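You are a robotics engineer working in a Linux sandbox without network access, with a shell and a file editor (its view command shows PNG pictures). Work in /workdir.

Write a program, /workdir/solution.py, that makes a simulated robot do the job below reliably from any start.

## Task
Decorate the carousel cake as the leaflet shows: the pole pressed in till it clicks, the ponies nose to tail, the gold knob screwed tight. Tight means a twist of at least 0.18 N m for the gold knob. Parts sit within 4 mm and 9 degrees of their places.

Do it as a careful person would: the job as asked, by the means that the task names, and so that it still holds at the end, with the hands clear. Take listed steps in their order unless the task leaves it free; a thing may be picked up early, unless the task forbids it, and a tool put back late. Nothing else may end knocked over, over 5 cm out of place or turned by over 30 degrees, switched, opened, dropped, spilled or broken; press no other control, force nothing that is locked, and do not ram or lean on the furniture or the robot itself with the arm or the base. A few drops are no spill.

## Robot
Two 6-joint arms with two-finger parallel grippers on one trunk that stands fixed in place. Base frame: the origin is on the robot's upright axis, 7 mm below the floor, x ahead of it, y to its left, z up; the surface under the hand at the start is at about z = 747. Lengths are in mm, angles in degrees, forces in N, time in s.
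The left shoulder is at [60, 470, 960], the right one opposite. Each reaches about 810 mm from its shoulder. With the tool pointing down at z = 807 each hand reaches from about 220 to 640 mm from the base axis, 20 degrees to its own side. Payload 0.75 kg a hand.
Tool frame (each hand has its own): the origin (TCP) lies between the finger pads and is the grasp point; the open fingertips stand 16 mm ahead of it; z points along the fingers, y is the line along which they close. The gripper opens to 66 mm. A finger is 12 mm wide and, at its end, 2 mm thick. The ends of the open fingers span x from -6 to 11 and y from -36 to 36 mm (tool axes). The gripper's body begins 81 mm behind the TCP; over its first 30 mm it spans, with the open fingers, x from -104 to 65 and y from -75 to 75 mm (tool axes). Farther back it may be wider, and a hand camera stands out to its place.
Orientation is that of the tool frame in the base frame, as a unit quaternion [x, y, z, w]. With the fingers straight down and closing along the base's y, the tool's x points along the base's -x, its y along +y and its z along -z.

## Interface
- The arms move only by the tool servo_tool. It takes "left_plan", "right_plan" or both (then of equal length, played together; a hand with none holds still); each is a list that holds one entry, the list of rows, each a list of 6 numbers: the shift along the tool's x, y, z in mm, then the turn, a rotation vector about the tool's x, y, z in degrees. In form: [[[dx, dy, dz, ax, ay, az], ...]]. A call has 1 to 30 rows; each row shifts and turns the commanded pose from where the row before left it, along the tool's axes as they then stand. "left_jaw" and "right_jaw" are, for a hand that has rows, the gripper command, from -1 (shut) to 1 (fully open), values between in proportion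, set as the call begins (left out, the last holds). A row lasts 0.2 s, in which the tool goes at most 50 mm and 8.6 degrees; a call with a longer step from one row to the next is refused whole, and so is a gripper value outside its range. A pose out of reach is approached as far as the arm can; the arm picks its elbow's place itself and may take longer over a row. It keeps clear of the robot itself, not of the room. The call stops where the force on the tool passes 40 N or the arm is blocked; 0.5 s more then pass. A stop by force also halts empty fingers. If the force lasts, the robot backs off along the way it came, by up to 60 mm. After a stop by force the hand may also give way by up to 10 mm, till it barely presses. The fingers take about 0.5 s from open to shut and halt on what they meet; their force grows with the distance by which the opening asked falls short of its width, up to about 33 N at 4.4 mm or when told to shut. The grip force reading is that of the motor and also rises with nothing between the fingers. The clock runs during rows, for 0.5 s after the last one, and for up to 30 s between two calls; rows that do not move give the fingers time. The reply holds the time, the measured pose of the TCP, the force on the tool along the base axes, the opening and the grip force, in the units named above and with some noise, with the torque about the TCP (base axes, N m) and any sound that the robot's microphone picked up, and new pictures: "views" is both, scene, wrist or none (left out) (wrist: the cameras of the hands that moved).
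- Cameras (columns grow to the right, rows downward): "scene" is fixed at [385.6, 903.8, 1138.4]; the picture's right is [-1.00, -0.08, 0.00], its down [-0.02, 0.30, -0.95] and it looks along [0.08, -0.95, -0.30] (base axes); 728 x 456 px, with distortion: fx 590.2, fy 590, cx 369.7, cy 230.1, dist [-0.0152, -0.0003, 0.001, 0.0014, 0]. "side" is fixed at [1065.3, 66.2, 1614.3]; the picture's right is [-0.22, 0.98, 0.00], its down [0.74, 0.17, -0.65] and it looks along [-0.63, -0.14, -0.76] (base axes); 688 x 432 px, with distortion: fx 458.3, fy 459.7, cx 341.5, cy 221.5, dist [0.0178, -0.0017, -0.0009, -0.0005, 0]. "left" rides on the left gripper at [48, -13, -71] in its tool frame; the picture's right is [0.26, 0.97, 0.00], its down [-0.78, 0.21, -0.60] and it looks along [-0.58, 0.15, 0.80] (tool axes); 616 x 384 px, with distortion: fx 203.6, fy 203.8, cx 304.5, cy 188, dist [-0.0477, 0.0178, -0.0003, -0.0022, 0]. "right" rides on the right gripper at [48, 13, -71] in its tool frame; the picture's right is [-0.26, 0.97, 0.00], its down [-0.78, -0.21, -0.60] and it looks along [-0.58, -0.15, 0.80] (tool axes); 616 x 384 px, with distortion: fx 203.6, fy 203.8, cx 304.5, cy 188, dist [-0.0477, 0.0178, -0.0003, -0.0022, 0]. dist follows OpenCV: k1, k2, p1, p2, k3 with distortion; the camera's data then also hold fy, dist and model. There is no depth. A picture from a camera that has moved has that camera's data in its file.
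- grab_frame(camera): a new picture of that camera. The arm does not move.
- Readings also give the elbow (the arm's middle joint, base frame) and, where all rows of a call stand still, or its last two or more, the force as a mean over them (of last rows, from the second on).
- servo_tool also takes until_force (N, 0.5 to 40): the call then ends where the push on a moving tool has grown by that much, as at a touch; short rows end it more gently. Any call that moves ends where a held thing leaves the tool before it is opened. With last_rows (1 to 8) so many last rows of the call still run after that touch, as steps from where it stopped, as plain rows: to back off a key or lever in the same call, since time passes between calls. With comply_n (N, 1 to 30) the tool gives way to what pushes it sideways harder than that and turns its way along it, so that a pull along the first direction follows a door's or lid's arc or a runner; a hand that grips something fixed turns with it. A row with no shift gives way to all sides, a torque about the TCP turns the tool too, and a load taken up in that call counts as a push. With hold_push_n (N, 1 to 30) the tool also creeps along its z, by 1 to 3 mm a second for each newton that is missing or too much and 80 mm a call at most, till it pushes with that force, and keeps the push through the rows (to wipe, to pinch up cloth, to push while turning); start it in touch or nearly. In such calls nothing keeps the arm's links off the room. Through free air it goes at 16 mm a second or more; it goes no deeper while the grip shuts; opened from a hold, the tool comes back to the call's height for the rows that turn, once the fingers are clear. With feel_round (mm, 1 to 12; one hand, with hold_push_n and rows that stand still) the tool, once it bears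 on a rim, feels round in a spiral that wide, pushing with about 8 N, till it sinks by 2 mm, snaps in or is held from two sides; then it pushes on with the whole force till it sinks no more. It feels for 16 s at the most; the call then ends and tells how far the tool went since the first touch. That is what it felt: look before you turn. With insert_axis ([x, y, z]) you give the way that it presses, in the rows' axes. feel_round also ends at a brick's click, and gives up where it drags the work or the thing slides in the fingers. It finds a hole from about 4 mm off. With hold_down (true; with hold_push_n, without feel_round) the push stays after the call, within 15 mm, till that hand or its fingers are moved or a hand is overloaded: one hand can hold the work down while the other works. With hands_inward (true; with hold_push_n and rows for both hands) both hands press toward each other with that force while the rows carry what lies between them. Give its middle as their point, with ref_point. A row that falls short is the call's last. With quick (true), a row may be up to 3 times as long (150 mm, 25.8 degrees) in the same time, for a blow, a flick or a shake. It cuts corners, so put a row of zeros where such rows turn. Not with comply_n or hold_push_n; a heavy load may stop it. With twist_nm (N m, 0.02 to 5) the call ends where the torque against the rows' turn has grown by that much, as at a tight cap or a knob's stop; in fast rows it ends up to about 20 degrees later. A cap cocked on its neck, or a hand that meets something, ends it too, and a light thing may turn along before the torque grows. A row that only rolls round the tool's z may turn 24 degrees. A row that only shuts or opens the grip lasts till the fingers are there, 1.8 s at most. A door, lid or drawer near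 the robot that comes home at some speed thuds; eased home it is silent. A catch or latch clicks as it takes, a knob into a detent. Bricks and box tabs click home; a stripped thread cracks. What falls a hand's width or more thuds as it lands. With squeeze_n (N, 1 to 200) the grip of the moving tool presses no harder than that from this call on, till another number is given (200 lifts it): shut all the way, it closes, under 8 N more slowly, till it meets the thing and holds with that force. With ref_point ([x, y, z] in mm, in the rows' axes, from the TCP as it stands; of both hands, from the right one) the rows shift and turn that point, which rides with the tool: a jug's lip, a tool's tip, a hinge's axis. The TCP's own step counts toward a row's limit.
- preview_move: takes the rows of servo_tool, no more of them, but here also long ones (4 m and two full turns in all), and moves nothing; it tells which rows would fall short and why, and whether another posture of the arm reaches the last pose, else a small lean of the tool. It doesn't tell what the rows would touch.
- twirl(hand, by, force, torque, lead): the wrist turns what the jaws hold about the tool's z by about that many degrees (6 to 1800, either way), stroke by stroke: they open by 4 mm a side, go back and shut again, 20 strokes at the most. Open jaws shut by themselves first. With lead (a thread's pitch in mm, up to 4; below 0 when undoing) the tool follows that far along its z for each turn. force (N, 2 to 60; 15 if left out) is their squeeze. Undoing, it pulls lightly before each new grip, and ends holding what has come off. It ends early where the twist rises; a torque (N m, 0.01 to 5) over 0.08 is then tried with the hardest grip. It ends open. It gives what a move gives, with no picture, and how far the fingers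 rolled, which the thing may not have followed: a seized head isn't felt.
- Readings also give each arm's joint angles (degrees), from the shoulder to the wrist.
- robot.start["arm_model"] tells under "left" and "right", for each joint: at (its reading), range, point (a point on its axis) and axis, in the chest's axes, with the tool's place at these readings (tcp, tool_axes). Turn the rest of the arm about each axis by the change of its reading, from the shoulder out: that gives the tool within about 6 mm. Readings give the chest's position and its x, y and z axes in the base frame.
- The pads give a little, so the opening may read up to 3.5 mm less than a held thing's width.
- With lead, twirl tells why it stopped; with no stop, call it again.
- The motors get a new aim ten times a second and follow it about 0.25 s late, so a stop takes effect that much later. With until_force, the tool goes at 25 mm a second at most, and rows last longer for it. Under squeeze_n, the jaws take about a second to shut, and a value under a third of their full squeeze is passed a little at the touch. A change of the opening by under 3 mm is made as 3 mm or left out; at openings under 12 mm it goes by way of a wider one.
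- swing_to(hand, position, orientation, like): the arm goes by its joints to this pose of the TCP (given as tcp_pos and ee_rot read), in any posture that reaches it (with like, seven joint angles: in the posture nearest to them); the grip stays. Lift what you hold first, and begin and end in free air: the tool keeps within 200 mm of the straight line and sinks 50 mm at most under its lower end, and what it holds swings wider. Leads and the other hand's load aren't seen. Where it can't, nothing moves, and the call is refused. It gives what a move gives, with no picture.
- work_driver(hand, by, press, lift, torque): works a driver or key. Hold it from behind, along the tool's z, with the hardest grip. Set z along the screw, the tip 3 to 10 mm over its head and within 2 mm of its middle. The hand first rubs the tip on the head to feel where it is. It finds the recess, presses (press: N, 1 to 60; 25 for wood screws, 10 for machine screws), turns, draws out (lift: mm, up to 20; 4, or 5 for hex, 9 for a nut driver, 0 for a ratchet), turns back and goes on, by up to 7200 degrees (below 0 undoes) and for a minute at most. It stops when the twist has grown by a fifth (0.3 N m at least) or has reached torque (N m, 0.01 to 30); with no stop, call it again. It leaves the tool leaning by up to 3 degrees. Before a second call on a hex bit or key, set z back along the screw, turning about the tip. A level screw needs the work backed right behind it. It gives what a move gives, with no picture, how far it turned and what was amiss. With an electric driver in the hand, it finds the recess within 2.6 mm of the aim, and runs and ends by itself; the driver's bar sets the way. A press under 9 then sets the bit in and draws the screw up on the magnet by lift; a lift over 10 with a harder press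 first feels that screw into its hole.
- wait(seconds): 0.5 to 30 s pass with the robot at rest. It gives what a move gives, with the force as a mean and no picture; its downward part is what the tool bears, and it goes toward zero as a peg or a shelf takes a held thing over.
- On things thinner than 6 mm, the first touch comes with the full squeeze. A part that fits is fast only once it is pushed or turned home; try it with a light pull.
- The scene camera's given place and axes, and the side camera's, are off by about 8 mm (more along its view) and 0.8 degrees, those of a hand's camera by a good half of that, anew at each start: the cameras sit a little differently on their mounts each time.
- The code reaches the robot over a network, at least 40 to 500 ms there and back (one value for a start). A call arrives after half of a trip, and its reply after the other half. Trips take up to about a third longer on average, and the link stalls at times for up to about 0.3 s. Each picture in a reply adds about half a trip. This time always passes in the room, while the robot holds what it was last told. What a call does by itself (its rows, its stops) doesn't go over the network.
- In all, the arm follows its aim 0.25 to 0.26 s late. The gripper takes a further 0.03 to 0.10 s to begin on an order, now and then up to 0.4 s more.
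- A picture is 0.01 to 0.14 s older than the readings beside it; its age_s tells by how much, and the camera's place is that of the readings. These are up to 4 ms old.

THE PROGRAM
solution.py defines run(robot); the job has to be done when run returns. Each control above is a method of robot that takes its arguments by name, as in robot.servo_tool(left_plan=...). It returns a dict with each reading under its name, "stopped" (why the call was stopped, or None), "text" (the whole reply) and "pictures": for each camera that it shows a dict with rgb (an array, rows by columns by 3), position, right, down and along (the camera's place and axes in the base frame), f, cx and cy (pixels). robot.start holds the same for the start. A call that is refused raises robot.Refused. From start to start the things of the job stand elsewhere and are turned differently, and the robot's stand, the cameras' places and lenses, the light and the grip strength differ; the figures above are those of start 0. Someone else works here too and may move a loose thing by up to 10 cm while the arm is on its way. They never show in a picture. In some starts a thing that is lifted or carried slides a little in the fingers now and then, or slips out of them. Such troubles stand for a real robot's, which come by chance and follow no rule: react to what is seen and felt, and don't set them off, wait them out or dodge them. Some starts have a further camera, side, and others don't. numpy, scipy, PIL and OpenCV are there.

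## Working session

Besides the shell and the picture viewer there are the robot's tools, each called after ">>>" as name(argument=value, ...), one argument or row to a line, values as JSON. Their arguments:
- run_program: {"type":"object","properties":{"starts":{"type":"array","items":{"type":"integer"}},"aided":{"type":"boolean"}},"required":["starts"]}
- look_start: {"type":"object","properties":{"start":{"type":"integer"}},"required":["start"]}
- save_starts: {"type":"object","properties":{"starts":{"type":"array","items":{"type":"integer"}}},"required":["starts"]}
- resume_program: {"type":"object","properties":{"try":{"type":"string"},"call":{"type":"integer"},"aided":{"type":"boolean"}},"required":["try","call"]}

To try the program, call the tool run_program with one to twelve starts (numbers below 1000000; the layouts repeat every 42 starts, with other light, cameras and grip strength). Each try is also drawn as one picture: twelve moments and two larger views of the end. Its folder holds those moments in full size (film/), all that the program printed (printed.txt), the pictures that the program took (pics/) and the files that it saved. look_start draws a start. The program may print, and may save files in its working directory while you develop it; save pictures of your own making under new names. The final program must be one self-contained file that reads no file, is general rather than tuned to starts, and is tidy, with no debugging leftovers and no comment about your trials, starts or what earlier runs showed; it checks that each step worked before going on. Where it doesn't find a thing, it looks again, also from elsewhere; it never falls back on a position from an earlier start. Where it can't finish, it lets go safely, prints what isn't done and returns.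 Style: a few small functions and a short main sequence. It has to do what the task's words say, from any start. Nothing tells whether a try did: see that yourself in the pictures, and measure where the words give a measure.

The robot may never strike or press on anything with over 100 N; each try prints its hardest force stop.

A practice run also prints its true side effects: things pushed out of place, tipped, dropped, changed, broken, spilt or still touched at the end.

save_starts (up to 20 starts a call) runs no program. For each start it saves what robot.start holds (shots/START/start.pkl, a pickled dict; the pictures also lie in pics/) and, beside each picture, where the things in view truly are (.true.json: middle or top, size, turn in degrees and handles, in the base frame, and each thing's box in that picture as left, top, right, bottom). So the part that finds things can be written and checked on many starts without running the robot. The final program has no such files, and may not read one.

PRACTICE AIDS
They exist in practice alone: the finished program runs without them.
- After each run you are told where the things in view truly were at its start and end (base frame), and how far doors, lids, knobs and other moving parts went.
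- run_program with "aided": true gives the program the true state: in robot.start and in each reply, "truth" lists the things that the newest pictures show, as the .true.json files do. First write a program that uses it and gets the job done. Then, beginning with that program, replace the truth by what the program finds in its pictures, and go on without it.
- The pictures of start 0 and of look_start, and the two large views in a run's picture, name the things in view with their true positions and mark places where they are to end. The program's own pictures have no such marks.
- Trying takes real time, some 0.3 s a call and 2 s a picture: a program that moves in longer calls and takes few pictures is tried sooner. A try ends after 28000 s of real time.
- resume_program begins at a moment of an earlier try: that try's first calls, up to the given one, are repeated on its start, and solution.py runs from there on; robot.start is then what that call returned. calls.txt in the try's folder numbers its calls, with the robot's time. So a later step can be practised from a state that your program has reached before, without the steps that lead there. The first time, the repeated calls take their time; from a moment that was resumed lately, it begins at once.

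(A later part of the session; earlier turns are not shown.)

>>> run_program(
  starts=[437,445,456,458,436,453],
  aided=true,
)

```text
start 437: the program crashed; ended at 1431 s after 896 calls; force stops 0; side effects: none; picture: runs/094_start437/film.png
truly, at the start (base frame, mm): carousel ring cake middle [488.0, -27.0, 792.0], turned -87.0 degrees; carousel deck middle [558.0, 234.0, 755.0], turned -78.0 degrees; carousel barrel middle [743.0, -311.0, 783.0], turned -3.0 degrees; white sugar pony middle [622.0, -212.0, 792.0], turned -86.0 degrees; pink sugar pony middle [572.0, -294.0, 792.0], turned -86.0 degrees; white sugar pony middle [634.0, -367.0, 792.0], turned -86.0 degrees; pink sugar pony middle [628.0, -289.0, 792.0], turned -86.0 degrees; white sugar pony middle [578.0, -371.0, 792.0], turned -86.0 degrees; pink sugar pony middle [566.0, -216.0, 792.0], turned -86.0 degrees; striped canopy middle [369.0, 228.0, 765.0], turned -94.0 degrees; blue flag middle [531.0, 370.0, 779.0], turned -118.0 degrees; pink meringue middle [699.0, -266.0, 761.0], turned -164.0 degrees; yellow meringue middle [460.0, -239.0, 761.0], turned 84.0 degrees; pink meringue middle [408.0, -269.0, 761.0], turned -34.0 degrees; yellow meringue middle [424.0, -350.0, 761.0], turned -89.0 degrees; pink meringue middle [483.0, -336.0, 761.0], turned 59.0 degrees
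truly, at the end (base frame, mm): carousel ring cake middle [544.0, 1.0, 792.0], turned -87.0 degrees; carousel deck middle [544.0, 1.0, 858.0], turned -123.0 degrees; carousel barrel middle [544.0, 1.0, 901.0], turned -4.0 degrees; white sugar pony middle [495.0, 3.0, 893.0], turned -92.0 degrees; pink sugar pony middle [600.0, 3.0, 893.0], turned 87.0 degrees; white sugar pony middle [574.0, -47.0, 893.0], turned 26.0 degrees; pink sugar pony middle [520.0, -45.0, 893.0], turned -35.0 degrees; white sugar pony middle [568.0, 47.0, 893.0], turned 146.0 degrees; pink sugar pony middle [514.0, 49.0, 893.0], turned -152.0 degrees; striped canopy middle [544.0, 0.0, 955.0], turned -26.0 degrees; blue flag middle [532.0, 370.0, 779.0], turned -118.0 degrees; pink meringue middle [699.0, -266.0, 761.0], turned -164.0 degrees; yellow meringue middle [460.0, -239.0, 761.0], turned 84.0 degrees; pink meringue middle [408.0, -269.0, 761.0], turned -34.0 degrees; yellow meringue middle [424.0, -350.0, 761.0], turned -89.0 degrees; pink meringue middle [483.0, -336.0, 761.0], turned 59.0 degrees
Looking again: the cake is not where it should be.
Looking again: the right arm is held back.
Looking again: the pink pony does not go into its place.
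Traceback (most recent call last):
  File "solution.py", line 1933, in run
    try: _RUN(Proxy(robot))
         ~~~~^^^^^^^^^^^^^^
  File "solution.py", line 1960, in _RUN
    v=(5,8.2)[k%2];stroke(v,5,44.9 if v==5 else 49)
                   ~~~~~~^^^^^^^^^^^^^^^^^^^^^^^^^^
  File "solution.py", line 1949, in stroke
    reach_for(scene,arm,knob,grip);pose=knob.pose=upright(knob.place);grasp_flats(arm,knob,grip);o=arm.opening
    ~~~~~~~~~^^^^^^^^^^^^^^^^^^^^^
  File "solution.py", line 1312, in reach_for
    arm.settle(thing.pose @ grip, 1, PAD)
    ~~~~~~~~~~^^^^^^^^^^^^^^^^^^^^^^^^^^^
  File "solution.py", line 1903, in _settle
    c=CALLS[0];IN[0]=1;_S(self,goal,tol,point);IN[0]=0;log('  settle',tol,'calls',CALLS[0]-c,'err',apply(self.tool,point)-apply(goal,point))
                       ~~^^^^^^^^^^^^^^^^^^^^^
  File "solution.py", line 706, in settle
    self.give_up("is held back")
    ~~~~~~~~~~~~^^^^^^^^^^^^^^^^
  File "solution.py", line 665, in give_up
    raise Trouble(f"the {self.name} arm {reason}")
<run_path>.Trouble: the left arm is held back

start 445: the program ran to its end; ended at 1270 s after 916 calls; force stops 0; side effects: none; picture: runs/094_start445/film.png
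truly, at the start (base frame, mm): carousel ring cake middle [447.0, -29.0, 780.0], turned -98.0 degrees; carousel deck middle [532.0, 261.0, 744.0], turned -94.0 degrees; carousel barrel middle [365.0, -371.0, 771.0], turned 144.0 degrees; white sugar pony middle [501.0, -235.0, 780.0], turned -93.0 degrees; pink sugar pony middle [441.0, -309.0, 780.0], turned -93.0 degrees; white sugar pony middle [492.0, -391.0, 780.0], turned -93.0 degrees; pink sugar pony middle [497.0, -313.0, 780.0], turned -93.0 degrees; white sugar pony middle [436.0, -387.0, 780.0], turned -93.0 degrees; pink sugar pony middle [446.0, -232.0, 780.0], turned -93.0 degrees; striped canopy middle [332.0, 303.0, 754.0], turned -97.0 degrees; blue flag middle [607.0, 376.0, 767.0], turned -101.0 degrees; pink meringue middle [364.0, -293.0, 750.0], turned -63.0 degrees; yellow meringue middle [288.0, -425.0, 750.0], turned 116.0 degrees; pink meringue middle [575.0, -243.0, 750.0], turned 137.0 degrees; yellow meringue middle [256.0, -244.0, 750.0], turned -134.0 degrees; pink meringue middle [382.0, -461.0, 750.0], turned -143.0 degrees
truly, at the end (base frame, mm): carousel ring cake middle [418.0, -18.0, 780.0], turned -100.0 degrees; carousel deck middle [417.0, -18.0, 846.0], turned 97.0 degrees; carousel barrel middle [417.0, -18.0, 890.0], turned -135.0 degrees; white sugar pony middle [375.0, -57.0, 881.0], turned -58.0 degrees; pink sugar pony middle [459.0, 21.0, 881.0], turned 112.0 degrees; white sugar pony middle [404.0, 37.0, 881.0], turned 172.0 degrees; pink sugar pony middle [363.0, -1.0, 881.0], turned -121.0 degrees; white sugar pony middle [462.0, -36.0, 881.0], turned 82.0 degrees; pink sugar pony middle [429.0, -74.0, 881.0], turned 10.0 degrees; striped canopy middle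 [417.0, -18.0, 943.0], turned -103.0 degrees; blue flag middle [607.0, 376.0, 767.0], turned -101.0 degrees; pink meringue middle [364.0, -293.0, 750.0], turned -63.0 degrees; yellow meringue middle [288.0, -425.0, 750.0], turned 116.0 degrees; pink meringue middle [575.0, -243.0, 750.0], turned 137.0 degrees; yellow meringue middle [256.0, -244.0, 750.0], turned -134.0 degrees; pink meringue middle [382.0, -461.0, 750.0], turned -143.0 degrees

5: c16 o25.5 drift 3 undo 0.2:STOP w-2 c0 
8.2: c13 o26.5 drift 5 undo 0.26:STOP w-5 c-2 
5: c15 o25.7 drift 4 undo 0.28:STOP w-3 c-1 
8.2: c18 o25.7 drift 2 undo 0.34:STOP w-5 c-1

start 456: the program ran to its end; ended at 1503 s after 1028 calls; force stops 0; side effects: none; picture: runs/094_start456/film.png
truly, at the start (base frame, mm): carousel ring cake middle [517.0, -47.0, 792.0], turned -95.0 degrees; carousel deck middle [614.0, 201.0, 756.0], turned -85.0 degrees; carousel barrel middle [403.0, -558.0, 783.0], turned -155.0 degrees; white sugar pony middle [585.0, -290.0, 792.0], turned -93.0 degrees; pink sugar pony middle [526.0, -365.0, 792.0], turned -93.0 degrees; white sugar pony middle [578.0, -446.0, 792.0], turned -93.0 degrees; pink sugar pony middle [582.0, -368.0, 792.0], turned -93.0 degrees; white sugar pony middle [522.0, -443.0, 792.0], turned -93.0 degrees; pink sugar pony middle [529.0, -287.0, 792.0], turned -93.0 degrees; striped canopy middle [404.0, 233.0, 765.0], turned -94.0 degrees; blue flag middle [744.0, 320.0, 779.0], turned -100.0 degrees; pink meringue middle [453.0, -383.0, 762.0], turned -99.0 degrees; yellow meringue middle [389.0, -232.0, 762.0], turned -72.0 degrees; pink meringue middle [294.0, -375.0, 762.0], turned -135.0 degrees; yellow meringue middle [324.0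, -216.0, 762.0], turned 89.0 degrees; pink meringue middle [473.0, -238.0, 762.0], turned 110.0 degrees
truly, at the end (base frame, mm): carousel ring cake middle [477.0, -35.0, 792.0], turned -97.0 degrees; carousel deck middle [477.0, -35.0, 858.0], turned -151.0 degrees; carousel barrel middle [477.0, -35.0, 901.0], turned 63.0 degrees; white sugar pony middle [435.0, -65.0, 893.0], turned -47.0 degrees; pink sugar pony middle [529.0, -6.0, 893.0], turned 103.0 degrees; white sugar pony middle [473.0, 21.0, 893.0], turned -166.0 degrees; pink sugar pony middle [426.0, -10.0, 893.0], turned -136.0 degrees; white sugar pony middle [529.0, -60.0, 893.0], turned 44.0 degrees; pink sugar pony middle [481.0, -92.0, 893.0], turned 8.0 degrees; striped canopy middle [477.0, -35.0, 955.0], turned -109.0 degrees; blue flag middle [743.0, 321.0, 779.0], turned -101.0 degrees; pink meringue middle [453.0, -383.0, 762.0], turned -99.0 degrees; yellow meringue middle [389.0, -232.0, 762.0], turned -72.0 degrees; pink meringue middle [294.0, -375.0, 762.0], turned -135.0 degrees; yellow meringue middle [324.0, -216.0, 762.0], turned 89.0 degrees; pink meringue middle [473.0, -238.0, 762.0], turned 110.0 degrees

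5: c15 o25.5 drift 2 undo 0.2:STOP w-3 c0 
8.2: c22 o25.5 drift 6 undo 0.26:STOP w-2 c-1 
5: c18 o25.5 drift 5 undo 0.28:STOP w-2 c-0 
8.2: c21 o25.5 drift 3 undo 0.34:no w-39 c-10

start 458: the program ran to its end; ended at 1378 s after 996 calls; force stops 0; side effects: none; picture: runs/094_start458/film.png
truly, at the start (base frame, mm): carousel ring cake middle [478.0, -4.0, 777.0], turned -86.0 degrees; carousel deck middle [534.0, 270.0, 740.0], turned -81.0 degrees; carousel barrel middle [467.0, -356.0, 768.0], turned -128.0 degrees; white sugar pony middle [617.0, -194.0, 777.0], turned -81.0 degrees; pink sugar pony middle [575.0, -280.0, 777.0], turned -81.0 degrees; white sugar pony middle [643.0, -348.0, 777.0], turned -81.0 degrees; pink sugar pony middle [630.0, -271.0, 777.0], turned -81.0 degrees; white sugar pony middle [587.0, -357.0, 777.0], turned -81.0 degrees; pink sugar pony middle [562.0, -203.0, 777.0], turned -81.0 degrees; striped canopy middle [347.0, 245.0, 750.0], turned -84.0 degrees; blue flag middle [540.0, 401.0, 764.0], turned -85.0 degrees; pink meringue middle [328.0, -194.0, 746.0], turned 22.0 degrees; yellow meringue middle [403.0, -317.0, 746.0], turned 104.0 degrees; pink meringue middle [392.0, -200.0, 746.0], turned 1.0 degrees; yellow meringue middle [408.0, -388.0, 746.0], turned 74.0 degrees; pink meringue middle [451.0, -197.0, 746.0], turned -136.0 degrees
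truly, at the end (base frame, mm): carousel ring cake middle [444.0, -1.0, 777.0], turned -87.0 degrees; carousel deck middle [445.0, -1.0, 843.0], turned 107.0 degrees; carousel barrel middle [444.0, -1.0, 886.0], turned -72.0 degrees; white sugar pony middle [406.0, -45.0, 878.0], turned -57.0 degrees; pink sugar pony middle [479.0, 45.0, 878.0], turned 123.0 degrees; white sugar pony middle [426.0, 56.0, 878.0], turned -175.0 degrees; pink sugar pony middle [394.0, 5.0, 878.0], turned -88.0 degrees; white sugar pony middle [496.0, -6.0, 878.0], turned 92.0 degrees; pink sugar pony middle [467.0, -53.0, 878.0], turned 3.0 degrees; striped canopy middle [444.0, -1.0, 940.0], turned 90.0 degrees; blue flag middle [540.0, 401.0, 764.0], turned -85.0 degrees; pink meringue middle [328.0, -194.0, 746.0], turned 22.0 degrees; yellow meringue middle [403.0, -317.0, 746.0], turned 104.0 degrees; pink meringue middle [392.0, -200.0, 746.0], turned 1.0 degrees; yellow meringue middle [408.0, -388.0, 746.0], turned 74.0 degrees; pink meringue middle [451.0, -197.0, 746.0], turned -136.0 degrees

5: c13 o25.6 drift 2 undo 0.2:STOP w-2 c-0 
8.2: c16 o26.2 drift 5 undo 0.26:STOP w-2 c-0 
5: c17 o26.0 drift 6 undo 0.28:STOP w-4 c-2 
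8.2: c21 o26.0 drift 7 undo 0.34:no w-39 c-10

start 436: the program ran to its end; ended at 1324 s after 937 calls; force stops 0; side effects: none; picture: runs/094_start436/film.png
truly, at the start (base frame, mm): carousel ring cake middle [414.0, 40.0, 791.0], turned -88.0 degrees; carousel deck middle [498.0, 305.0, 754.0], turned -98.0 degrees; carousel barrel middle [370.0, -416.0, 782.0], turned -12.0 degrees; white sugar pony middle [497.0, -160.0, 791.0], turned -85.0 degrees; pink sugar pony middle [448.0, -242.0, 791.0], turned -85.0 degrees; white sugar pony middle [510.0, -316.0, 791.0], turned -85.0 degrees; pink sugar pony middle [503.0, -238.0, 791.0], turned -85.0 degrees; white sugar pony middle [454.0, -320.0, 791.0], turned -85.0 degrees; pink sugar pony middle [441.0, -165.0, 791.0], turned -85.0 degrees; striped canopy middle [294.0, 295.0, 764.0], turned -68.0 degrees; blue flag middle [516.0, 467.0, 778.0], turned -64.0 degrees; pink meringue middle [310.0, -187.0, 760.0], turned -13.0 degrees; yellow meringue middle [288.0, -238.0, 760.0], turned 35.0 degrees; pink meringue middle [492.0, -412.0, 760.0], turned 0.0 degrees; yellow meringue middle [634.0, -270.0, 760.0], turned 90.0 degrees; pink meringue middle [369.0, -210.0, 760.0], turned 30.0 degrees
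truly, at the end (base frame, mm): carousel ring cake middle [379.0, 27.0, 791.0], turned -88.0 degrees; carousel deck middle [380.0, 27.0, 857.0], turned -19.0 degrees; carousel barrel middle [379.0, 27.0, 900.0], turned 41.0 degrees; white sugar pony middle [335.0, -13.0, 892.0], turned -64.0 degrees; pink sugar pony middle [419.0, 68.0, 892.0], turned 116.0 degrees; white sugar pony middle [370.0, 74.0, 892.0], turned -154.0 degrees; pink sugar pony middle [324.0, 40.0, 892.0], turned -124.0 degrees; white sugar pony middle [430.0, 15.0, 892.0], turned 56.0 degrees; pink sugar pony middle [394.0, -23.0, 892.0], turned 3.0 degrees; striped canopy middle [379.0, 27.0, 954.0], turned -58.0 degrees; blue flag middle [516.0, 466.0, 777.0], turned -64.0 degrees; pink meringue middle [310.0, -187.0, 760.0], turned -13.0 degrees; yellow meringue middle [288.0, -238.0, 760.0], turned 35.0 degrees; pink meringue middle [492.0, -412.0, 760.0], turned 0.0 degrees; yellow meringue middle [634.0, -270.0, 760.0], turned 90.0 degrees; pink meringue middle [369.0, -210.0, 760.0], turned 30.0 degrees

5: c20 o25.6 drift 4 undo 0.2:no w-39 c-7 
8.2: c15 o25.2 drift 6 undo 0.26:STOP w-4 c-3 
5: c18 o26.0 drift 7 undo 0.14:STOP w-4 c-1 
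8.2: c15 o25.2 drift 2 undo 0.34:STOP w-4 c-1

start 453: the program ran to its end; ended at 1508 s after 926 calls; force stops 0; side effects: none; picture: runs/094_start453/film.png
truly, at the start (base frame, mm): carousel ring cake middle [466.0, -47.0, 779.0], turned -94.0 degrees; carousel deck middle [554.0, 211.0, 743.0], turned -89.0 degrees; carousel barrel middle [408.0, -303.0, 770.0], turned 69.0 degrees; white sugar pony middle [560.0, -269.0, 779.0], turned -93.0 degrees; pink sugar pony middle [500.0, -344.0, 779.0], turned -93.0 degrees; white sugar pony middle [552.0, -425.0, 779.0], turned -93.0 degrees; pink sugar pony middle [556.0, -347.0, 779.0], turned -93.0 degrees; white sugar pony middle [496.0, -422.0, 779.0], turned -93.0 degrees; pink sugar pony middle [504.0, -266.0, 779.0], turned -93.0 degrees; striped canopy middle [380.0, 261.0, 752.0], turned -93.0 degrees; blue flag middle [623.0, 337.0, 766.0], turned -79.0 degrees; pink meringue middle [422.0, -489.0, 749.0], turned -37.0 degrees; yellow meringue middle [288.0, -417.0, 749.0], turned 109.0 degrees; pink meringue middle [299.0, -300.0, 749.0], turned 78.0 degrees; yellow meringue middle [267.0, -466.0, 749.0], turned -150.0 degrees; pink meringue middle [499.0, -506.0, 749.0], turned -5.0 degrees
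truly, at the end (base frame, mm): carousel ring cake middle [428.0, -29.0, 779.0], turned -96.0 degrees; carousel deck middle [427.0, -29.0, 845.0], turned -142.0 degrees; carousel barrel middle [428.0, -29.0, 888.0], turned 127.0 degrees; white sugar pony middle [386.0, -68.0, 880.0], turned -67.0 degrees; pink sugar pony middle [469.0, 10.0, 880.0], turned 113.0 degrees; white sugar pony middle [414.0, 27.0, 880.0], turned 173.0 degrees; pink sugar pony middle [378.0, -15.0, 880.0], turned -126.0 degrees; white sugar pony middle [477.0, -44.0, 880.0], turned 83.0 degrees; pink sugar pony middle [440.0, -85.0, 880.0], turned -7.0 degrees; striped canopy middle [428.0, -29.0, 942.0], turned 30.0 degrees; blue flag middle [623.0, 337.0, 766.0], turned -79.0 degrees; pink meringue middle [422.0, -489.0, 749.0], turned -37.0 degrees; yellow meringue middle [288.0, -417.0, 749.0], turned 109.0 degrees; pink meringue middle [299.0, -300.0, 749.0], turned 78.0 degrees; yellow meringue middle [267.0, -466.0, 749.0], turned -150.0 degrees; pink meringue middle [499.0, -506.0, 749.0], turned -5.0 degrees
Looking again: the knob is not where it should be.

5: c16 o25.8 drift 1 undo 0.2:STOP w-2 c0 
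8.2: c19 o25.5 drift 2 undo 0.26:STOP w-3 c1 
5: c17 o25.5 drift 3 undo 0.28:STOP w-3 c-1 
8.2: c23 o25.5 drift 8 undo 0.34:no w-39 c-12
```

```bash
cd /workdir && ls src tmp/src_088 && diff -r tmp/src_088 src; cat build.sh
```

```text
src:
a_geometry.py
b_shapes.py
b_shapes2.py
c_vision.py
d_arm.py
e_calibrate.py
f_scene.py
g_plan.py
h_route.py
i_handle.py
j_job.py

tmp/src_088:
a_geometry.py
b_shapes.py
b_shapes2.py
c_vision.py
d_arm.py
e_calibrate.py
f_scene.py
g_plan.py
h_route.py
i_handle.py
j_job.py
diff -r tmp/src_088/f_scene.py src/f_scene.py
23a24,27
>     @property
>     def lies(self):
>         return tilt_of(self.pose) > 20
> 
230a235,246
> def see_if_toppled(scene, thing, views):
>     """A squat thing looks much the same lying as standing: take it to lie if that fits the views clearly better."""
>     shape, others = thing.kind.shape, scene.bodies(thing)
>     standing = fit_shape(shape, thing.pose, [1.5, 1.5, 0.7, 0, 0, 0], views, others, scene.table)[1]
>     if standing < 0.8:
>         fits = [fit_shape(shape, thing.pose @ lying @ shift(*-shape.middle), [3, 3, 1.5, 3, 3, 10], views, others,
>                           scene.table) for lying in postures(thing.kind)[1][::3]]
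>         pose, seen = max(fits, key=lambda fit: fit[1])
>         if seen > max(standing, CLEARLY_SEEN) + 0.1:
>             scene.put(thing, scene.ground, pose)
> 
> 
244a261,263
>     for thing in scene.on(scene.ground):
>         if thing.kind in (KNOB, *MERINGUES) and not thing.lost and not thing.lies:
>             see_if_toppled(scene, thing, views)
diff -r tmp/src_088/i_handle.py src/i_handle.py
15,16c15
<     lies = tilt_of(thing.pose) > 20
<     level = thing.base is scene.ground and not lies
---
>     level = thing.base is scene.ground and not thing.lies
20c19,20
<     lean, spin = 1.2 * (not level), atan2(2 * stray, max(thing.kind.shape.size[:2])) * bool(thing.kind.period or lies)
---
>     lean = 1.2 * (not level)
>     spin = atan2(2 * stray, max(thing.kind.shape.size[:2])) * bool(thing.kind.period or thing.lies)
diff -r tmp/src_088/j_job.py src/j_job.py
195,196c195,196
<     """Grip the knob where the fingers shut farthest: on two of its twelve flats, round which they cannot slip."""
<     pose, angles = knob.pose, np.array([0, -10, -20])
---
>     """Grip the knob where the fingers shut farthest: on two of its eight flats, round which they cannot slip."""
>     pose, angles = knob.pose, np.array([-7.5, -22.5, -37.5])
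206c206
<     width_at(atan2(-widths @ sin(12 * angles), -widths @ cos(12 * angles)) / 12 % -30)
---
>     width_at(atan2(-widths @ sin(8 * angles), -widths @ cos(8 * angles)) / 8 % -45)
211c211
<     knob, grip = scene[KNOB], turn("z", (75 - angle) / 2) @ grip
---
>     knob, grip = scene[KNOB], turn("z", (90 - angle) / 2) @ grip
#!/bin/bash
# build.sh [extra files]: solution.py = src/*.py + extras
cd /workdir; cat $(LC_ALL=C ls src/*.py) "$@" > solution.py; python -m py_compile solution.py && wc -l solution.py
```

```bash
cd /workdir && cat src/j_*
```

```text
# ---------------------------------------------------------------- the job

PITCH, TIGHT, SHORT_STROKE = 1.5, 0.22, 24


def spans(scene, points):
    """The level distances of the points from the two shoulders."""
    return np.array([norm((points - arm.stand[:3, 3])[..., :2], axis=-1) for arm in scene.arms])


def best_way(scene, cost):
    """The way from the cake to the free place where the cost is least."""
    cake = scene[CAKE]
    ways = np.mgrid[-170:171:5, -80:81:5, 0:1].reshape(3, -1).T
    others = KDTree(scene.cloud(cake, *scene.on(cake))[:, :2])
    room = np.min([others.query((cake.place + share * ways)[:, :2])[0] for share in (0.25, 0.5, 0.75, 1)], axis=0) - 142
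    efforts = norm(ways * [0.1, 0.3, 0], axis=1)
    return ways[np.argmin(cost(cake.place + ways) + 20 * np.maximum(14 - room, 0) + efforts)]


def socket_grip(scene, way):
    """The arm and the grip to slide the cake that way: one finger before its socket and one behind."""
    cake = scene[CAKE]
    start = upright(cake.place, atan2(way[1], way[0]))
    costs = np.array([own_costs(CAKE, arm) + place_costs(scene, arm, cake, start, 25)
                      + place_costs(scene, arm, cake, shift(*way) @ start, 25) for arm in scene.arms])
    costs[..., AZIMUTHS % 180 != 90] = np.inf
    if costs.min() > HOPELESS:
        raise Trouble("no hand can slide the cake")
    number, *index = np.unravel_index(costs.argmin(), costs.shape)
    return scene.arms[number], inv(cake.pose) @ start @ grips_on(CAKE)[tuple(index)] @ shift(z=11)


def slide_cake(scene, way):
    """Slide the cake, its socket caged loosely between the fingers, which keep clear of the sponge."""
    cake, ahead = scene[CAKE], unit(way)
    arm, grip = socket_grip(scene, way)
    try:
        reach_for(scene, arm, cake, grip)
        arm.send([STILL], **arm.jaw(CAKE.width + 6))
        for length, push in ((3, 2), (norm(way) + 3, 5)):
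            arm.glide(shift(*length * ahead) @ cake.pose @ grip, 4, push=push, toward=ahead)
        arm.glide(shift(*-3 * ahead) @ arm.tool, push=0.1)
        scene.move(cake, shift(*(arm.tool - cake.pose @ grip)[:2, 3]) @ cake.pose)
    finally:
        release(arm, cake)
    arm.glide(shift(z=100) @ arm.tool)
    if not scene.locate(cake, [scene.look(arm)], [4, 4, 0.5, 0, 0, 3]):
        raise Trouble("the cake did not slide")


def place_cake(scene, cost):
    """Slide the cake to where the cost is least: in short legs, since the socket creeps along the fingers."""
    look_round(scene)
    for _ in range(6):
        way = best_way(scene, cost)
        if norm(way) > 15:
            with looking_again(scene):
                slide_cake(scene, way / np.ceil(norm(way) / 60))


def empty_rings(scene, rings=range(8)):
    cake = scene[CAKE]
    return [ring for ring in rings if not any(thing.done and norm(thing.place - apply(cake.pose, RINGS[ring])) < 20
                                              for thing in scene.on(cake))]


def fill_rings(scene, rings=range(8)):
    """Fill those of the rings that are empty. Meringues may change hands in the two nearest rings."""
    cake = scene[CAKE]
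    for ring in empty_rings(scene, rings):
        relays = [shift(*RINGS[relay]) for relay in empty_rings(scene, {2, 3} - {ring})]
        loose = [thing for thing in scene.things if thing.kind is MERINGUES[ring % 2] and not thing.done]
        meringue = min(loose, key=lambda thing: norm(thing.place - cake.place + [200, 0, 0]))
        bring(scene, meringue, cake, shift(*RINGS[ring]), relays)


def set_meringues(scene):
    """Fill the rings. For the far ones the cake is drawn nearer, and then pushed back."""
    home = scene[CAKE].place
    leeway = np.clip(spans(scene, home).max() - 750, 34, 41)

    def out_of_reach(places):
        return sum(np.maximum(spans(scene, places + RINGS[ring]).min(0), 570) for ring in (0, 7))

    def out_of_place(places):
        return spans(scene, places).max(0) + 100 * np.maximum(norm(places - home, axis=1) - leeway, 0)

    for _ in range(3):
        fill_rings(scene, (4, 5))
        place_cake(scene, out_of_reach)
        fill_rings(scene, (0, 7, 1, 6))
        place_cake(scene, out_of_place)
        fill_rings(scene, (2, 3))
        look_round(scene)
        if not empty_rings(scene) and norm(scene[CAKE].place - home) < 47:
            return
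    raise Trouble("a meringue or the cake is out of its place")


def press_home(arm):
    """Press the held pole down, harder and harder, till it clicks."""
    start = arm.tool
    for push in range(6, 40, 4):
        if "snap" not in arm.heard:
            arm.glide(shift(z=(arm.tool - start)[2, 3]) @ start, push=push)
    arm.follow([arm.joints], push=0.1)


def set_pole(scene):
    for _ in range(3):
        bring(scene, scene[POLE], scene[CAKE], shift(z=68), fasten=press_home)
        if any("snap" in arm.heard for arm in scene.arms):
            scene[POLE].pose = scene[CAKE].pose @ shift(z=68)
            return
    raise Trouble("the pole did not click")


def set_deck(scene):
    bring(scene, scene[DECK], scene[POLE], shift(z=34))
    scene[DECK].pose = scene[DECK].pose_like(scene[POLE].pose)


def set_barrel(scene):
    bring(scene, scene[BARREL], scene[POLE], shift(z=50))


def set_ponies(scene):
    """Fill the sockets, the farthest from the rack first, so that ponies can change hands in the nearer ones."""
    deck = scene[DECK]
    order = list(np.argsort(-norm(apply(deck.pose, SOCKETS) - scene[RACK].place + [200, 0, 0], axis=1)))
    while order:
        socket = order.pop(0)
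        loose = [thing for thing in scene.things if thing.kind is PONIES[socket % 2] and not thing.done]
        pony = min(loose, key=lambda thing: spans(scene, thing.place).min())
        bring(scene, pony, deck, PONY_SEATS[socket], [PONY_SEATS[relay] for relay in order[-3:]])


def line_up_ponies(scene):
    """See the ponies from all round, and straighten those that have turned in their sockets."""
    deck = scene[DECK]
    look_round(scene)
    for pony in scene.on(deck):
        seat = PONY_SEATS[norm(apply(deck.pose, SOCKETS) - pony.place, axis=1).argmin()]
        if abs(pony.turn_to(deck.pose @ seat)) > 3.5:
            bring(scene, pony, deck, seat)


def set_canopy(scene):
    bring(scene, scene[CANOPY], scene[POLE], upright(122 * UP, 7.5))


def longest_stroke(scene, knob):
    """The arm, the grip and the angle of the longest clockwise turn that a hand can give the knob.

    Its elbow and its wrist stay well bent all the way.
    """
    costs = np.array([own_costs(KNOB, arm) + place_costs(scene, arm, knob, knob.pose, 10) for arm in scene.arms])
    bent = np.array([arm.solve(knob.pose @ grips_on(KNOB))[..., [2, 4]].min(-1) > 31 for arm in scene.arms])
    steps = np.cumprod([np.roll(bent & (costs < 3.5), step, -1) for step in range(len(AZIMUTHS))], axis=0).sum(0)
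    if steps.max() < 2:
        raise Trouble("no hand can turn the knob")
    number, *index = np.unravel_index(steps.argmax(), steps.shape)
    return scene.arms[number], grips_on(KNOB)[tuple(index)], (steps.max() - 1) * TURN_STEP


def canopy_turn(scene, arm):
    """How far the canopy has turned clockwise since it was last seen."""
    canopy, before = scene[CANOPY], scene[CANOPY].pose
    scene.locate(canopy, [scene.look(arm)], [1.5, 1.5, 0.5, 0.3, 0.3, 5])
    return (canopy.turn_to(before) + 10) % CANOPY.period - 10


def wind(scene, arm, grip, angle):
    """Wind the knob down by up to that angle. True once it is seated and drags the carousel along."""
    knob, seated = scene[KNOB], scene[CANOPY].height + 35.2
    reach_for(scene, arm, knob, grip)
    pose = knob.pose = upright(knob.place)
    grasp(arm, knob)
    dragged = canopy_turn(scene, arm)
    while angle > 5:
        part = min(angle, np.clip((knob.height - seated) / PITCH * 360, SHORT_STROKE, 55))
        swivel(arm, pose, -part, 2 if part <= SHORT_STROKE else 4, push=1.5, twist_nm=TIGHT)
        pose, angle = pose @ turn("z", -part), angle - part
        knob.height = max(knob.height - PITCH * part / 360, seated)
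        dragged += canopy_turn(scene, arm)
        if arm.reply["stopped"] or dragged > 2:
            return norm(knob.place - scene[CANOPY].place) < 38
    return False


def grasp_flats(arm, knob, grip):
    """Grip the knob where the fingers shut farthest: on two of its eight flats, round which they cannot slip."""
    pose, angles = knob.pose, np.array([-7.5, -22.5, -37.5])

    def width_at(angle):
        arm.follow([arm.joints] * 2, **arm.jaw(KNOB.width + SPARE))
        arm.glide(pose @ turn("z", angle) @ grip)
        arm.settle(pose @ turn("z", angle) @ grip, 1, PAD)
        grasp(arm, knob)
        return arm.opening

    widths = np.array([width_at(angle) for angle in angles])
    width_at(atan2(-widths @ sin(8 * angles), -widths @ cos(8 * angles)) / 8 % -45)


def twist(scene, arm, grip, angle):
    """Give the seated knob a brisk turn. True if it is tight: it stops the hand, or the pole slips round with it."""
    knob, grip = scene[KNOB], turn("z", (90 - angle) / 2) @ grip
    reach_for(scene, arm, knob, grip)
    pose = knob.pose = upright(knob.place)
    grasp_flats(arm, knob, grip)
    canopy_turn(scene, arm)
    swivel(arm, pose, -45, 5, push=1.5, twist_nm=2 * TIGHT)
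    return 17 < canopy_turn(scene, arm) % CANOPY.period < 43 or bool(arm.reply["stopped"])


def turn_knob(scene, stroke):
    """Give the knob one such stroke and let go. True if the stroke reached its aim."""
    knob = scene[KNOB]
    knob.pose = upright(knob.place)
    arm, grip, angle = longest_stroke(scene, knob)
    with looking_again(scene):
        try:
            return stroke(scene, arm, grip, angle)
        finally:
            release(arm, knob)
    return False


def screw_knob(scene):
    bring(scene, scene[KNOB], scene[CANOPY], shift(z=41))
    if not any(turn_knob(scene, wind) for _ in range(30)):
        raise Trouble("the knob does not go down")


def tighten_knob(scene):
    if not any(turn_knob(scene, twist) for _ in range(4)):
        print("The knob may not be tight.")


def swing_pennant(scene):
    """If no hand can well take the flag along its pennant, swing that round by shutting the fingers on it."""
    flag, swings = scene[FLAG], wrap(AZIMUTHS)
    costs = by_yaw([[place_costs(scene, arm, flag, flag.pose, 25, spun=True)] for arm in scene.arms])[:, 0]
    costs += np.array([own_costs(FLAG, arm).ravel() for arm in scene.arms])[:, None]
    costs += np.where(abs(swings) > 60, np.inf, 3 * (swings != 0) + abs(swings) / 60)[:, None]
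    number, yaw, grip = np.unravel_index(costs.argmin(), costs.shape)
    if yaw:
        arm, swing = scene.arms[number], turn("z", swings[yaw])
        try:
            reach_for(scene, arm, flag, swing @ grips_on(FLAG).reshape(-1, 4, 4)[grip], 50)
            grasp(arm, flag)
            flag.pose = flag.pose @ swing
        finally:
            release(arm, flag)
        check(scene, flag, [scene.look(arm)])


def set_flag(scene):
    """Set the flag, and turn it till a look from all round shows it pointing as in the leaflet."""
    knob, flag, seat = scene[KNOB], scene[FLAG], upright(13.5 * UP, -90)
    for _ in range(2):
        with looking_again(scene):
            swing_pennant(scene)
    for slack in (4, 5, 6, 8):
        knob.pose = upright(knob.place, yaw_of(scene[CAKE].pose))
        bring(scene, flag, knob, seat)
        look_round(scene)
        if abs(flag.turn_to(scene[CAKE].pose @ seat)) < slack:
            return
    raise Trouble("the flag points the wrong way")


def find_parts(scene):
    if search(scene, survey(scene.arms)):
        look_round(scene)


def run(robot):
    scene = Scene([Arm(robot, "left", 1), Arm(robot, "right", -1)])
    steps = [find_parts, set_meringues, set_pole, set_deck, set_barrel, set_ponies, line_up_ponies, set_canopy,
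             screw_knob, tighten_knob, set_flag, fill_rings]
    try:
        while steps:
            steps[0](scene)
            steps.pop(0)
        print("The cake is decorated.")
    except (Trouble, robot.Refused) as trouble:
        print(f"Stopped: {trouble}. Not done:", ", ".join(step.__name__.replace("_", " ") for step in steps))
    for arm in scene.arms:
        with suppress(Trouble, robot.Refused):
            park(scene, arm)
```

```bash
cd /workdir && cat dev/tw3.py; ls runs | tail -30; for r in runs/094*; do echo == $r; grep -i -E "stroke|canopy|width|undo|drift" $r/printed.txt | head -30; done
```

```text
def _RUN(robot):
    scene = Scene([Arm(robot, "left", 1), Arm(robot, "right", -1)])
    find_parts(scene);home=scene[CAKE].place
    way=best_way(scene,lambda p:spans(scene,p).max(0)+100*np.maximum(norm(p-home,axis=1)-38,0))
    if norm(way)>15:
        with looking_again(scene): slide_cake(scene,way)
    for step in (set_pole,set_deck,set_barrel,set_ponies,set_canopy,screw_knob): step(scene)
    knob=scene[KNOB]
    def E():
        robot.grab_frame(camera='scene');return np.array([np.nan if x=='.' else float(x) for x in pony_errors().split(',')])
    def stroke(step,thr,total):
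        knob.pose=upright(knob.place);arm,grip,angle=longest_stroke(scene,knob);grip=turn("z",(90-angle)/2-45*(total<0))@grip
        reach_for(scene,arm,knob,grip);pose=knob.pose=upright(knob.place);grasp_flats(arm,knob,grip);o=arm.opening
        canopy_turn(scene,arm);p=arm.tool@arm.grip;e=E() if total>0 else 0
        swivel(arm,pose,-total,step,push=1.5,twist_nm=thr);stop=bool(arm.reply['stopped']);c=canopy_turn(scene,arm)
        if total<0 and c>3: c-=45
        if total>0 and c<-3: c+=45
        w=-yaw_of(inv(p)@arm.tool@arm.grip)
        if total>0: print(f"\n{step}: c%.0f o%.1f drift %.0f"%(c,arm.opening,np.nanmax(abs(E()-e))),end=' ')
        elif thr<1: print(f"undo {thr}:{'STOP' if stop else 'no'} w%.0f c%.0f"%(w,c),end=' ')
        release(arm,knob);return stop
    thr={5:.2,8.2:.26}
    for k in range(4):
        v=(5,8.2)[k%2];stroke(v,5,44.9 if v==5 else 49)
        stop=stroke(8,thr[v],-39);thr[v]=round(thr[v]+(.08 if stop else -.06),2)
        if k<3:
            if stop: stroke(8,5,-39)
            any(turn_knob(scene, wind) for _ in range(3))
088_start449
088_start450
088_start452
088_start453
088_start454
088_start456
088_start457
088_start458
088_start460
088_start461
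088_start464
089_start448
089_start460
089_start461
089_start464
090_start460
091_start436
091_start437
091_start445
091_start453
091_start456
091_start458
092_start453
093_start436
094_start436
094_start437
094_start445
094_start453
094_start456
094_start458
== runs/094_start436
5: c20 o25.6 drift 4 undo 0.2:no w-39 c-7 
8.2: c15 o25.2 drift 6 undo 0.26:STOP w-4 c-3 
5: c18 o26.0 drift 7 undo 0.14:STOP w-4 c-1 
8.2: c15 o25.2 drift 2 undo 0.34:STOP w-4 c-1 
== runs/094_start437
    v=(5,8.2)[k%2];stroke(v,5,44.9 if v==5 else 49)
  File "solution.py", line 1949, in stroke
== runs/094_start445
5: c16 o25.5 drift 3 undo 0.2:STOP w-2 c0 
8.2: c13 o26.5 drift 5 undo 0.26:STOP w-5 c-2 
5: c15 o25.7 drift 4 undo 0.28:STOP w-3 c-1 
8.2: c18 o25.7 drift 2 undo 0.34:STOP w-5 c-1 
== runs/094_start453
5: c16 o25.8 drift 1 undo 0.2:STOP w-2 c0 
8.2: c19 o25.5 drift 2 undo 0.26:STOP w-3 c1 
5: c17 o25.5 drift 3 undo 0.28:STOP w-3 c-1 
8.2: c23 o25.5 drift 8 undo 0.34:no w-39 c-12 
== runs/094_start456
5: c15 o25.5 drift 2 undo 0.2:STOP w-3 c0 
8.2: c22 o25.5 drift 6 undo 0.26:STOP w-2 c-1 
5: c18 o25.5 drift 5 undo 0.28:STOP w-2 c-0 
8.2: c21 o25.5 drift 3 undo 0.34:no w-39 c-10 
== runs/094_start458
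5: c13 o25.6 drift 2 undo 0.2:STOP w-2 c-0 
8.2: c16 o26.2 drift 5 undo 0.26:STOP w-2 c-0 
5: c17 o26.0 drift 6 undo 0.28:STOP w-4 c-2 
8.2: c21 o26.0 drift 7 undo 0.34:no w-39 c-10 
```

```bash
cd /workdir && grep -n "def swivel" -A22 src/*.py; cat dev/hook.py
```

```text
src/i_handle.py:52:def swivel(arm, pose, angle, step=4, **options):
src/i_handle.py-53-    """Turn the held thing from a pose about its own axis."""
src/i_handle.py-54-    angles = np.linspace(0, angle, int(abs(angle) / step) + 2)[1:]
src/i_handle.py-55-    arm.follow([arm.solve_nearest(tool) for tool in pose @ turn("z", angles) @ inv(arm.grip)], **options)
src/i_handle.py-56-
src/i_handle.py-57-
src/i_handle.py-58-def look_ahead(scene, arm, base, mouth, grip):
src/i_handle.py-59-    """See from two sides where the base is, before a wide thing in the hand hides it."""
src/i_handle.py-60-    views = []
src/i_handle.py-61-    for angle in (-40 * arm.side, 0):
src/i_handle.py-62-        travel(scene, arm, arm.solve_nearest(mouth @ upright(20 * UP, angle) @ grip, 595), 66)
src/i_handle.py-63-        views.append(scene.look(arm))
src/i_handle.py-64-    check(scene, base, views)
src/i_handle.py-65-
src/i_handle.py-66-
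src/i_handle.py-67-def allow_for_slide(scene, arm):
src/i_handle.py-68-    """See whether the held thing has slid far down in the fingers."""
src/i_handle.py-69-    thing, views = arm.held, [scene.look(arm)]
src/i_handle.py-70-    seen, rise = max(scene.rises(thing, (0, -7, -14), 2, views), key=lambda fit: fit[0] + 0.2 * (fit[1] > -5))
src/i_handle.py-71-    if seen > CLEARLY_SEEN and rise < -5:
src/i_handle.py-72-        arm.grip = inv(arm.tool) @ shift(z=rise) @ thing.pose
src/i_handle.py-73-
src/i_handle.py-74-


import pickle,time,os,sys
np.set_printoptions(precision=2,suppress=True,linewidth=200)
LOG=open('log.txt','w',buffering=1);T0=time.time();CALLS=[0];PANELS=[]
KINDS={k.name:k for k in list(globals().values()) if isinstance(k,Kind)}
_SW=swivel;_RUN=run;SEEN=[];TRUE=[[]];DY=[0]
def truth(p,d):
    for x in TRUE[0]:
        if norm(np.array(x['centre'])[:2]-p[:2])<d: log('    TRUTH',x['name'],np.array(x['centre']),x['yaw'],x['tilt'])
def log(*a): print('[%d]'%CALLS[0],*a,file=LOG)
class Proxy:
    def __init__(s,robot): s.r=robot;s.start=robot.start;s.Refused=robot.Refused
    def __getattr__(s,name):
        def call(**kw):
            r=getattr(s.r,name)(**kw);CALLS[0]+=1
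            extra={k:v for k,v in r.items() if k not in s.start and 'mean force' not in k and 'allow a turn' not in k and k not in('taken','truth','stops so far')}
            if extra or r['stopped']: log('REPLY',name,extra,r['stopped'])
            if r.get('truth'):
                TRUE[0]=r['truth'];y=[int(x['yaw']) for x in r['truth'] if 'deck' in x['name'] and 830<x['centre'][2]<872]
                if y and abs(wrap(y[0]-DY[0]))>2: log('DECK truly',y[0]);DY[0]=y[0]
            return r
        return call
def save_state(scene,**more):
    T=scene.things;ix=lambda t:None if t is None else T.index(t)
    pickle.dump(dict(calls=CALLS[0],table=scene.table,things=[(t.kind.name,t.pose,ix(t.base)) for t in T],done=[t.done for t in T],height=[t.height for t in T],more=more,extra={k:v for k,v in vars(scene).items() if k not in('arms','things','table','views','ground')},arms=[(a.faults,a.tips,a.command,a.mount,ix(a.held),a.grip) for a in scene.arms]),open(f'state_{CALLS[0]}.pkl','wb'));log('STATE saved','%.0fs'%(time.time()-T0))
def load_state(robot,f):
    D=pickle.load(open(f,'rb'));st=dict(robot.r.wait(seconds=.5));st['pictures']=pickle.load(open('/workdir/shots/0/start.pkl','rb'))['pictures'];robot.start=st
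    scene=Scene([Arm(robot,'left',1),Arm(robot,'right',-1)]);scene.table=D['table'];CALLS[0]=D['calls']+1;vars(scene).update(D['extra'])
    T=scene.things=[Thing(KINDS[n],p) for n,p,_ in D['things']]
    for t,(_,_,b) in zip(T,D['things']): t.base=None if b is None else T[b]
    for a,x in zip(scene.arms,D['arms']): a.faults,a.tips,a.command,a.mount,h,a.grip=x;a.command=a.command+a.reading*(a.command[2]<10);a.held=None if h is None else T[h]
    for t,d in zip(T,D.get('done',[])): t.done=d
    for t,d in zip(T,D.get('height',[t.place[2] for t in T])): t.height=d
    scene.ground=T[0];return scene
def overlay(view,body,others,table,label,size=300):
    s,p=body;o=Outline(view,s,p,others,table);px=view.project(apply(p,s.points));px=np.clip(px,0,view.rgb.shape[1::-1])
    c=(px.min(0)+px.max(0))/2;half=np.ptp(px,axis=0).max()/2+14;k=size/2/half
    im=cv2.warpAffine(view.rgb[...,::-1],np.array([[-k,0,size/2+k*c[0]],[0,-k,size/2+k*c[1]]]),(size,size),flags=cv2.INTER_CUBIC)
    if len(o.points):
        off,cl,_=o.measure(p,2)
        for a,ok in zip(o.pixels(p),(cl>.15)&(abs(off)<1.3)): cv2.circle(im,tuple(((size/2-k*(a-c))*4).round().astype(int)),3,(0,255,0) if ok else (255,0,255),-1,cv2.LINE_AA,2)
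    cv2.putText(im,label,(3,14),0,.45,(0,0,0),3);cv2.putText(im,label,(3,14),0,.45,(0,255,255));return im
def _locate(self,thing,views,spread,frame=None):
    before=thing.pose;others=self.bodies(thing);snap=[(t.kind.name,t.pose) for t in self.things];SEEN.clear();ok=_L(self,thing,views,spread,frame);pose,seen=thing.pose if ok else LAST[0][0],max(SEEN)
    log('  locate',thing.kind.name,len(views),'seen %.2f'%seen,'' if ok else 'FAILED','d',(pose-before)[:3,3],'dtilt %.1f'%tilt_of(inv(before)@pose),'at',pose[:3,3],'tilt %.1f yaw %.1f'%(tilt_of(pose),yaw_of(pose)))
    os.makedirs('fit',exist_ok=True);n=f'fit/{CALLS[0]:04d}_{len(os.listdir("fit")):04d}'
    for k,v in enumerate(views[:2]*(len(views)<4)): cv2.imwrite(f'{n}_{k}.jpg',overlay(v,(thing.kind.shape,pose),others,self.table,'%d %s %.2f'%(CALLS[0],thing.kind.name,seen)))
    pickle.dump((snap,self.things.index(thing),[getattr(v,'n',None) for v in views],spread,frame,self.table),open(n+'.pkl','wb'))
    return ok
_L=Scene.locate;Scene.locate=_locate;LAST=[0];_F=fit_shape
def fit_shape(*a): LAST[0]=_F(*a);SEEN.append(LAST[0][1]);return LAST[0]
_K=Scene.look
def _look(self,arm):
    v=_K(self,arm);v.n=CALLS[0];os.makedirs('view',exist_ok=True);o=self.other(arm)
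    cv2.imwrite(f'view/{v.n:04d}.png',v.rgb[::-1,::-1,::-1]);pickle.dump((v.focus,v.centre,v.lens,v.pose,[p for _,p in v.blockers],arm.opening,o.opening,o.side),open(f'view/{v.n:04d}.pkl','wb'));return v
Scene.look=_look

def wrap_fn(name,after):
    f=globals()[name]
    def g(*a,**k):
        r=f(*a,**k);after(r,*a,**k);return r
    g.__name__=name;globals()[name]=g
wrap_fn('best_moves',lambda r,S,t,st,g:log('PLAN',t.kind.name,len(st),'cost %.1f'%r[0],r[1][0].name,'lean %.0f h %.0f'%(180-tilt_of(r[1][1]),apply(r[1][1],PAD)[2]),'from',t.place.round(),'to',r[1][2].kind.name,r[1][3][:3,3].round(),'turn %.0f'%yaw_of(inv(t.pose)@r[1][3])))
wrap_fn('bring',lambda r,S,t,b,s,*a,**k:(log('DONE',t.kind.name,to_row(inv(b.pose@s)@t.pose)),save_state(S)))
wrap_fn('slide_cake',lambda r,S,*a:(log('CAKE at',S[CAKE].place),save_state(S)))
wrap_fn('grasp',lambda r,a,t:log('  grasp opening',a.opening))
wrap_fn('move',lambda r,S,a,t,g,b,p,f:log('  moved',t.kind.name,to_row(inv(p)@t.pose)))
def _settle(self,goal,tol,point=(0,0,0)):
    c=CALLS[0];IN[0]=1;_S(self,goal,tol,point);IN[0]=0;log('  settle',tol,'calls',CALLS[0]-c,'err',apply(self.tool,point)-apply(goal,point))
_S=Arm.settle;Arm.settle=_settle;IN=[0]
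def _glide(self,goal,*a,**k):
    _G(self,goal,*a,**k);p=self.grip[:3,3] if self.held else PAD
    if not IN[0]: log('  glide',k,'err',apply(self.tool,p)-apply(goal,p),'F',self.reply[self.name+'_force'],'open',self.opening)
_G=Arm.glide;Arm.glide=_glide
def _try(self,thing,*a):
    SEEN.clear();r=_BF(self,thing,*a)
    if SEEN: log('FOUND' if thing.lost else '  follow',thing.kind.name,np.sort(SEEN)[::-1][:2],*(('none',) if r is None else (r[:3,3],'tilt %.1f yaw %.1f'%(tilt_of(r),yaw_of(r)))))
    return r
_BF=Scene.best_fit;Scene.best_fit=_try
def _trouble(self,msg): log('TROUBLE',msg);Exception.__init__(self,msg)
Trouble.__init__=_trouble
wrap_fn('find_parts',lambda r,S:save_state(S))
wrap_fn('look_round',lambda r,S:save_state(S))
wrap_fn('screw_knob',lambda r,S:save_state(S));wrap_fn('tighten_knob',lambda r,S:save_state(S))
wrap_fn('follow_deck',lambda r,S,v:log('  deck yaw %.1f'%yaw_of(S[DECK].pose)))
wrap_fn('longest_stroke',lambda r,*a:log('STROKE',r[0].name,'lean %.0f'%(180-tilt_of(r[1])),r[2]))
wrap_fn('turn_knob',lambda r,S,*a:log('  stroke',a[0].__name__,r))
def pony_errors():
    g=lambda n:[t for t in TRUE[0] if n in t['name']];E={}
    for d in g('deck'):
        for t in g('pony'):
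            r=np.subtract(t['centre'],d['centre']);a=atan2(r[1],r[0]);k=a-wrap(a-d['yaw'],60);E[round((k-d['yaw'])/60)%6]='%.0f'%wrap(t['yaw']-k-90)
    return ','.join(E.get(k,'.') for k in range(6))
wrap_fn('canopy_turn',lambda r,S,a:log('  canopy turned %.1f'%r,pony_errors()))
def swivel(arm,pose,angle,*a,**o):
    p=arm.tool@arm.grip;_SW(arm,pose,angle,*a,**o);log('  swivel %.0f of %.0f'%(yaw_of(inv(p)@arm.tool@arm.grip),angle),'T',arm.reply[arm.name+'_wrist_torque'][2],arm.opening)
def run(robot):
    import resource
    try: _RUN(Proxy(robot))
    finally: pickle.dump(TRUE[0],open('truth_end.pkl','wb'));log('END %.0fs cpu %.0f mem %d'%(time.time()-T0,time.process_time(),resource.getrusage(0).ru_maxrss/1000))
```

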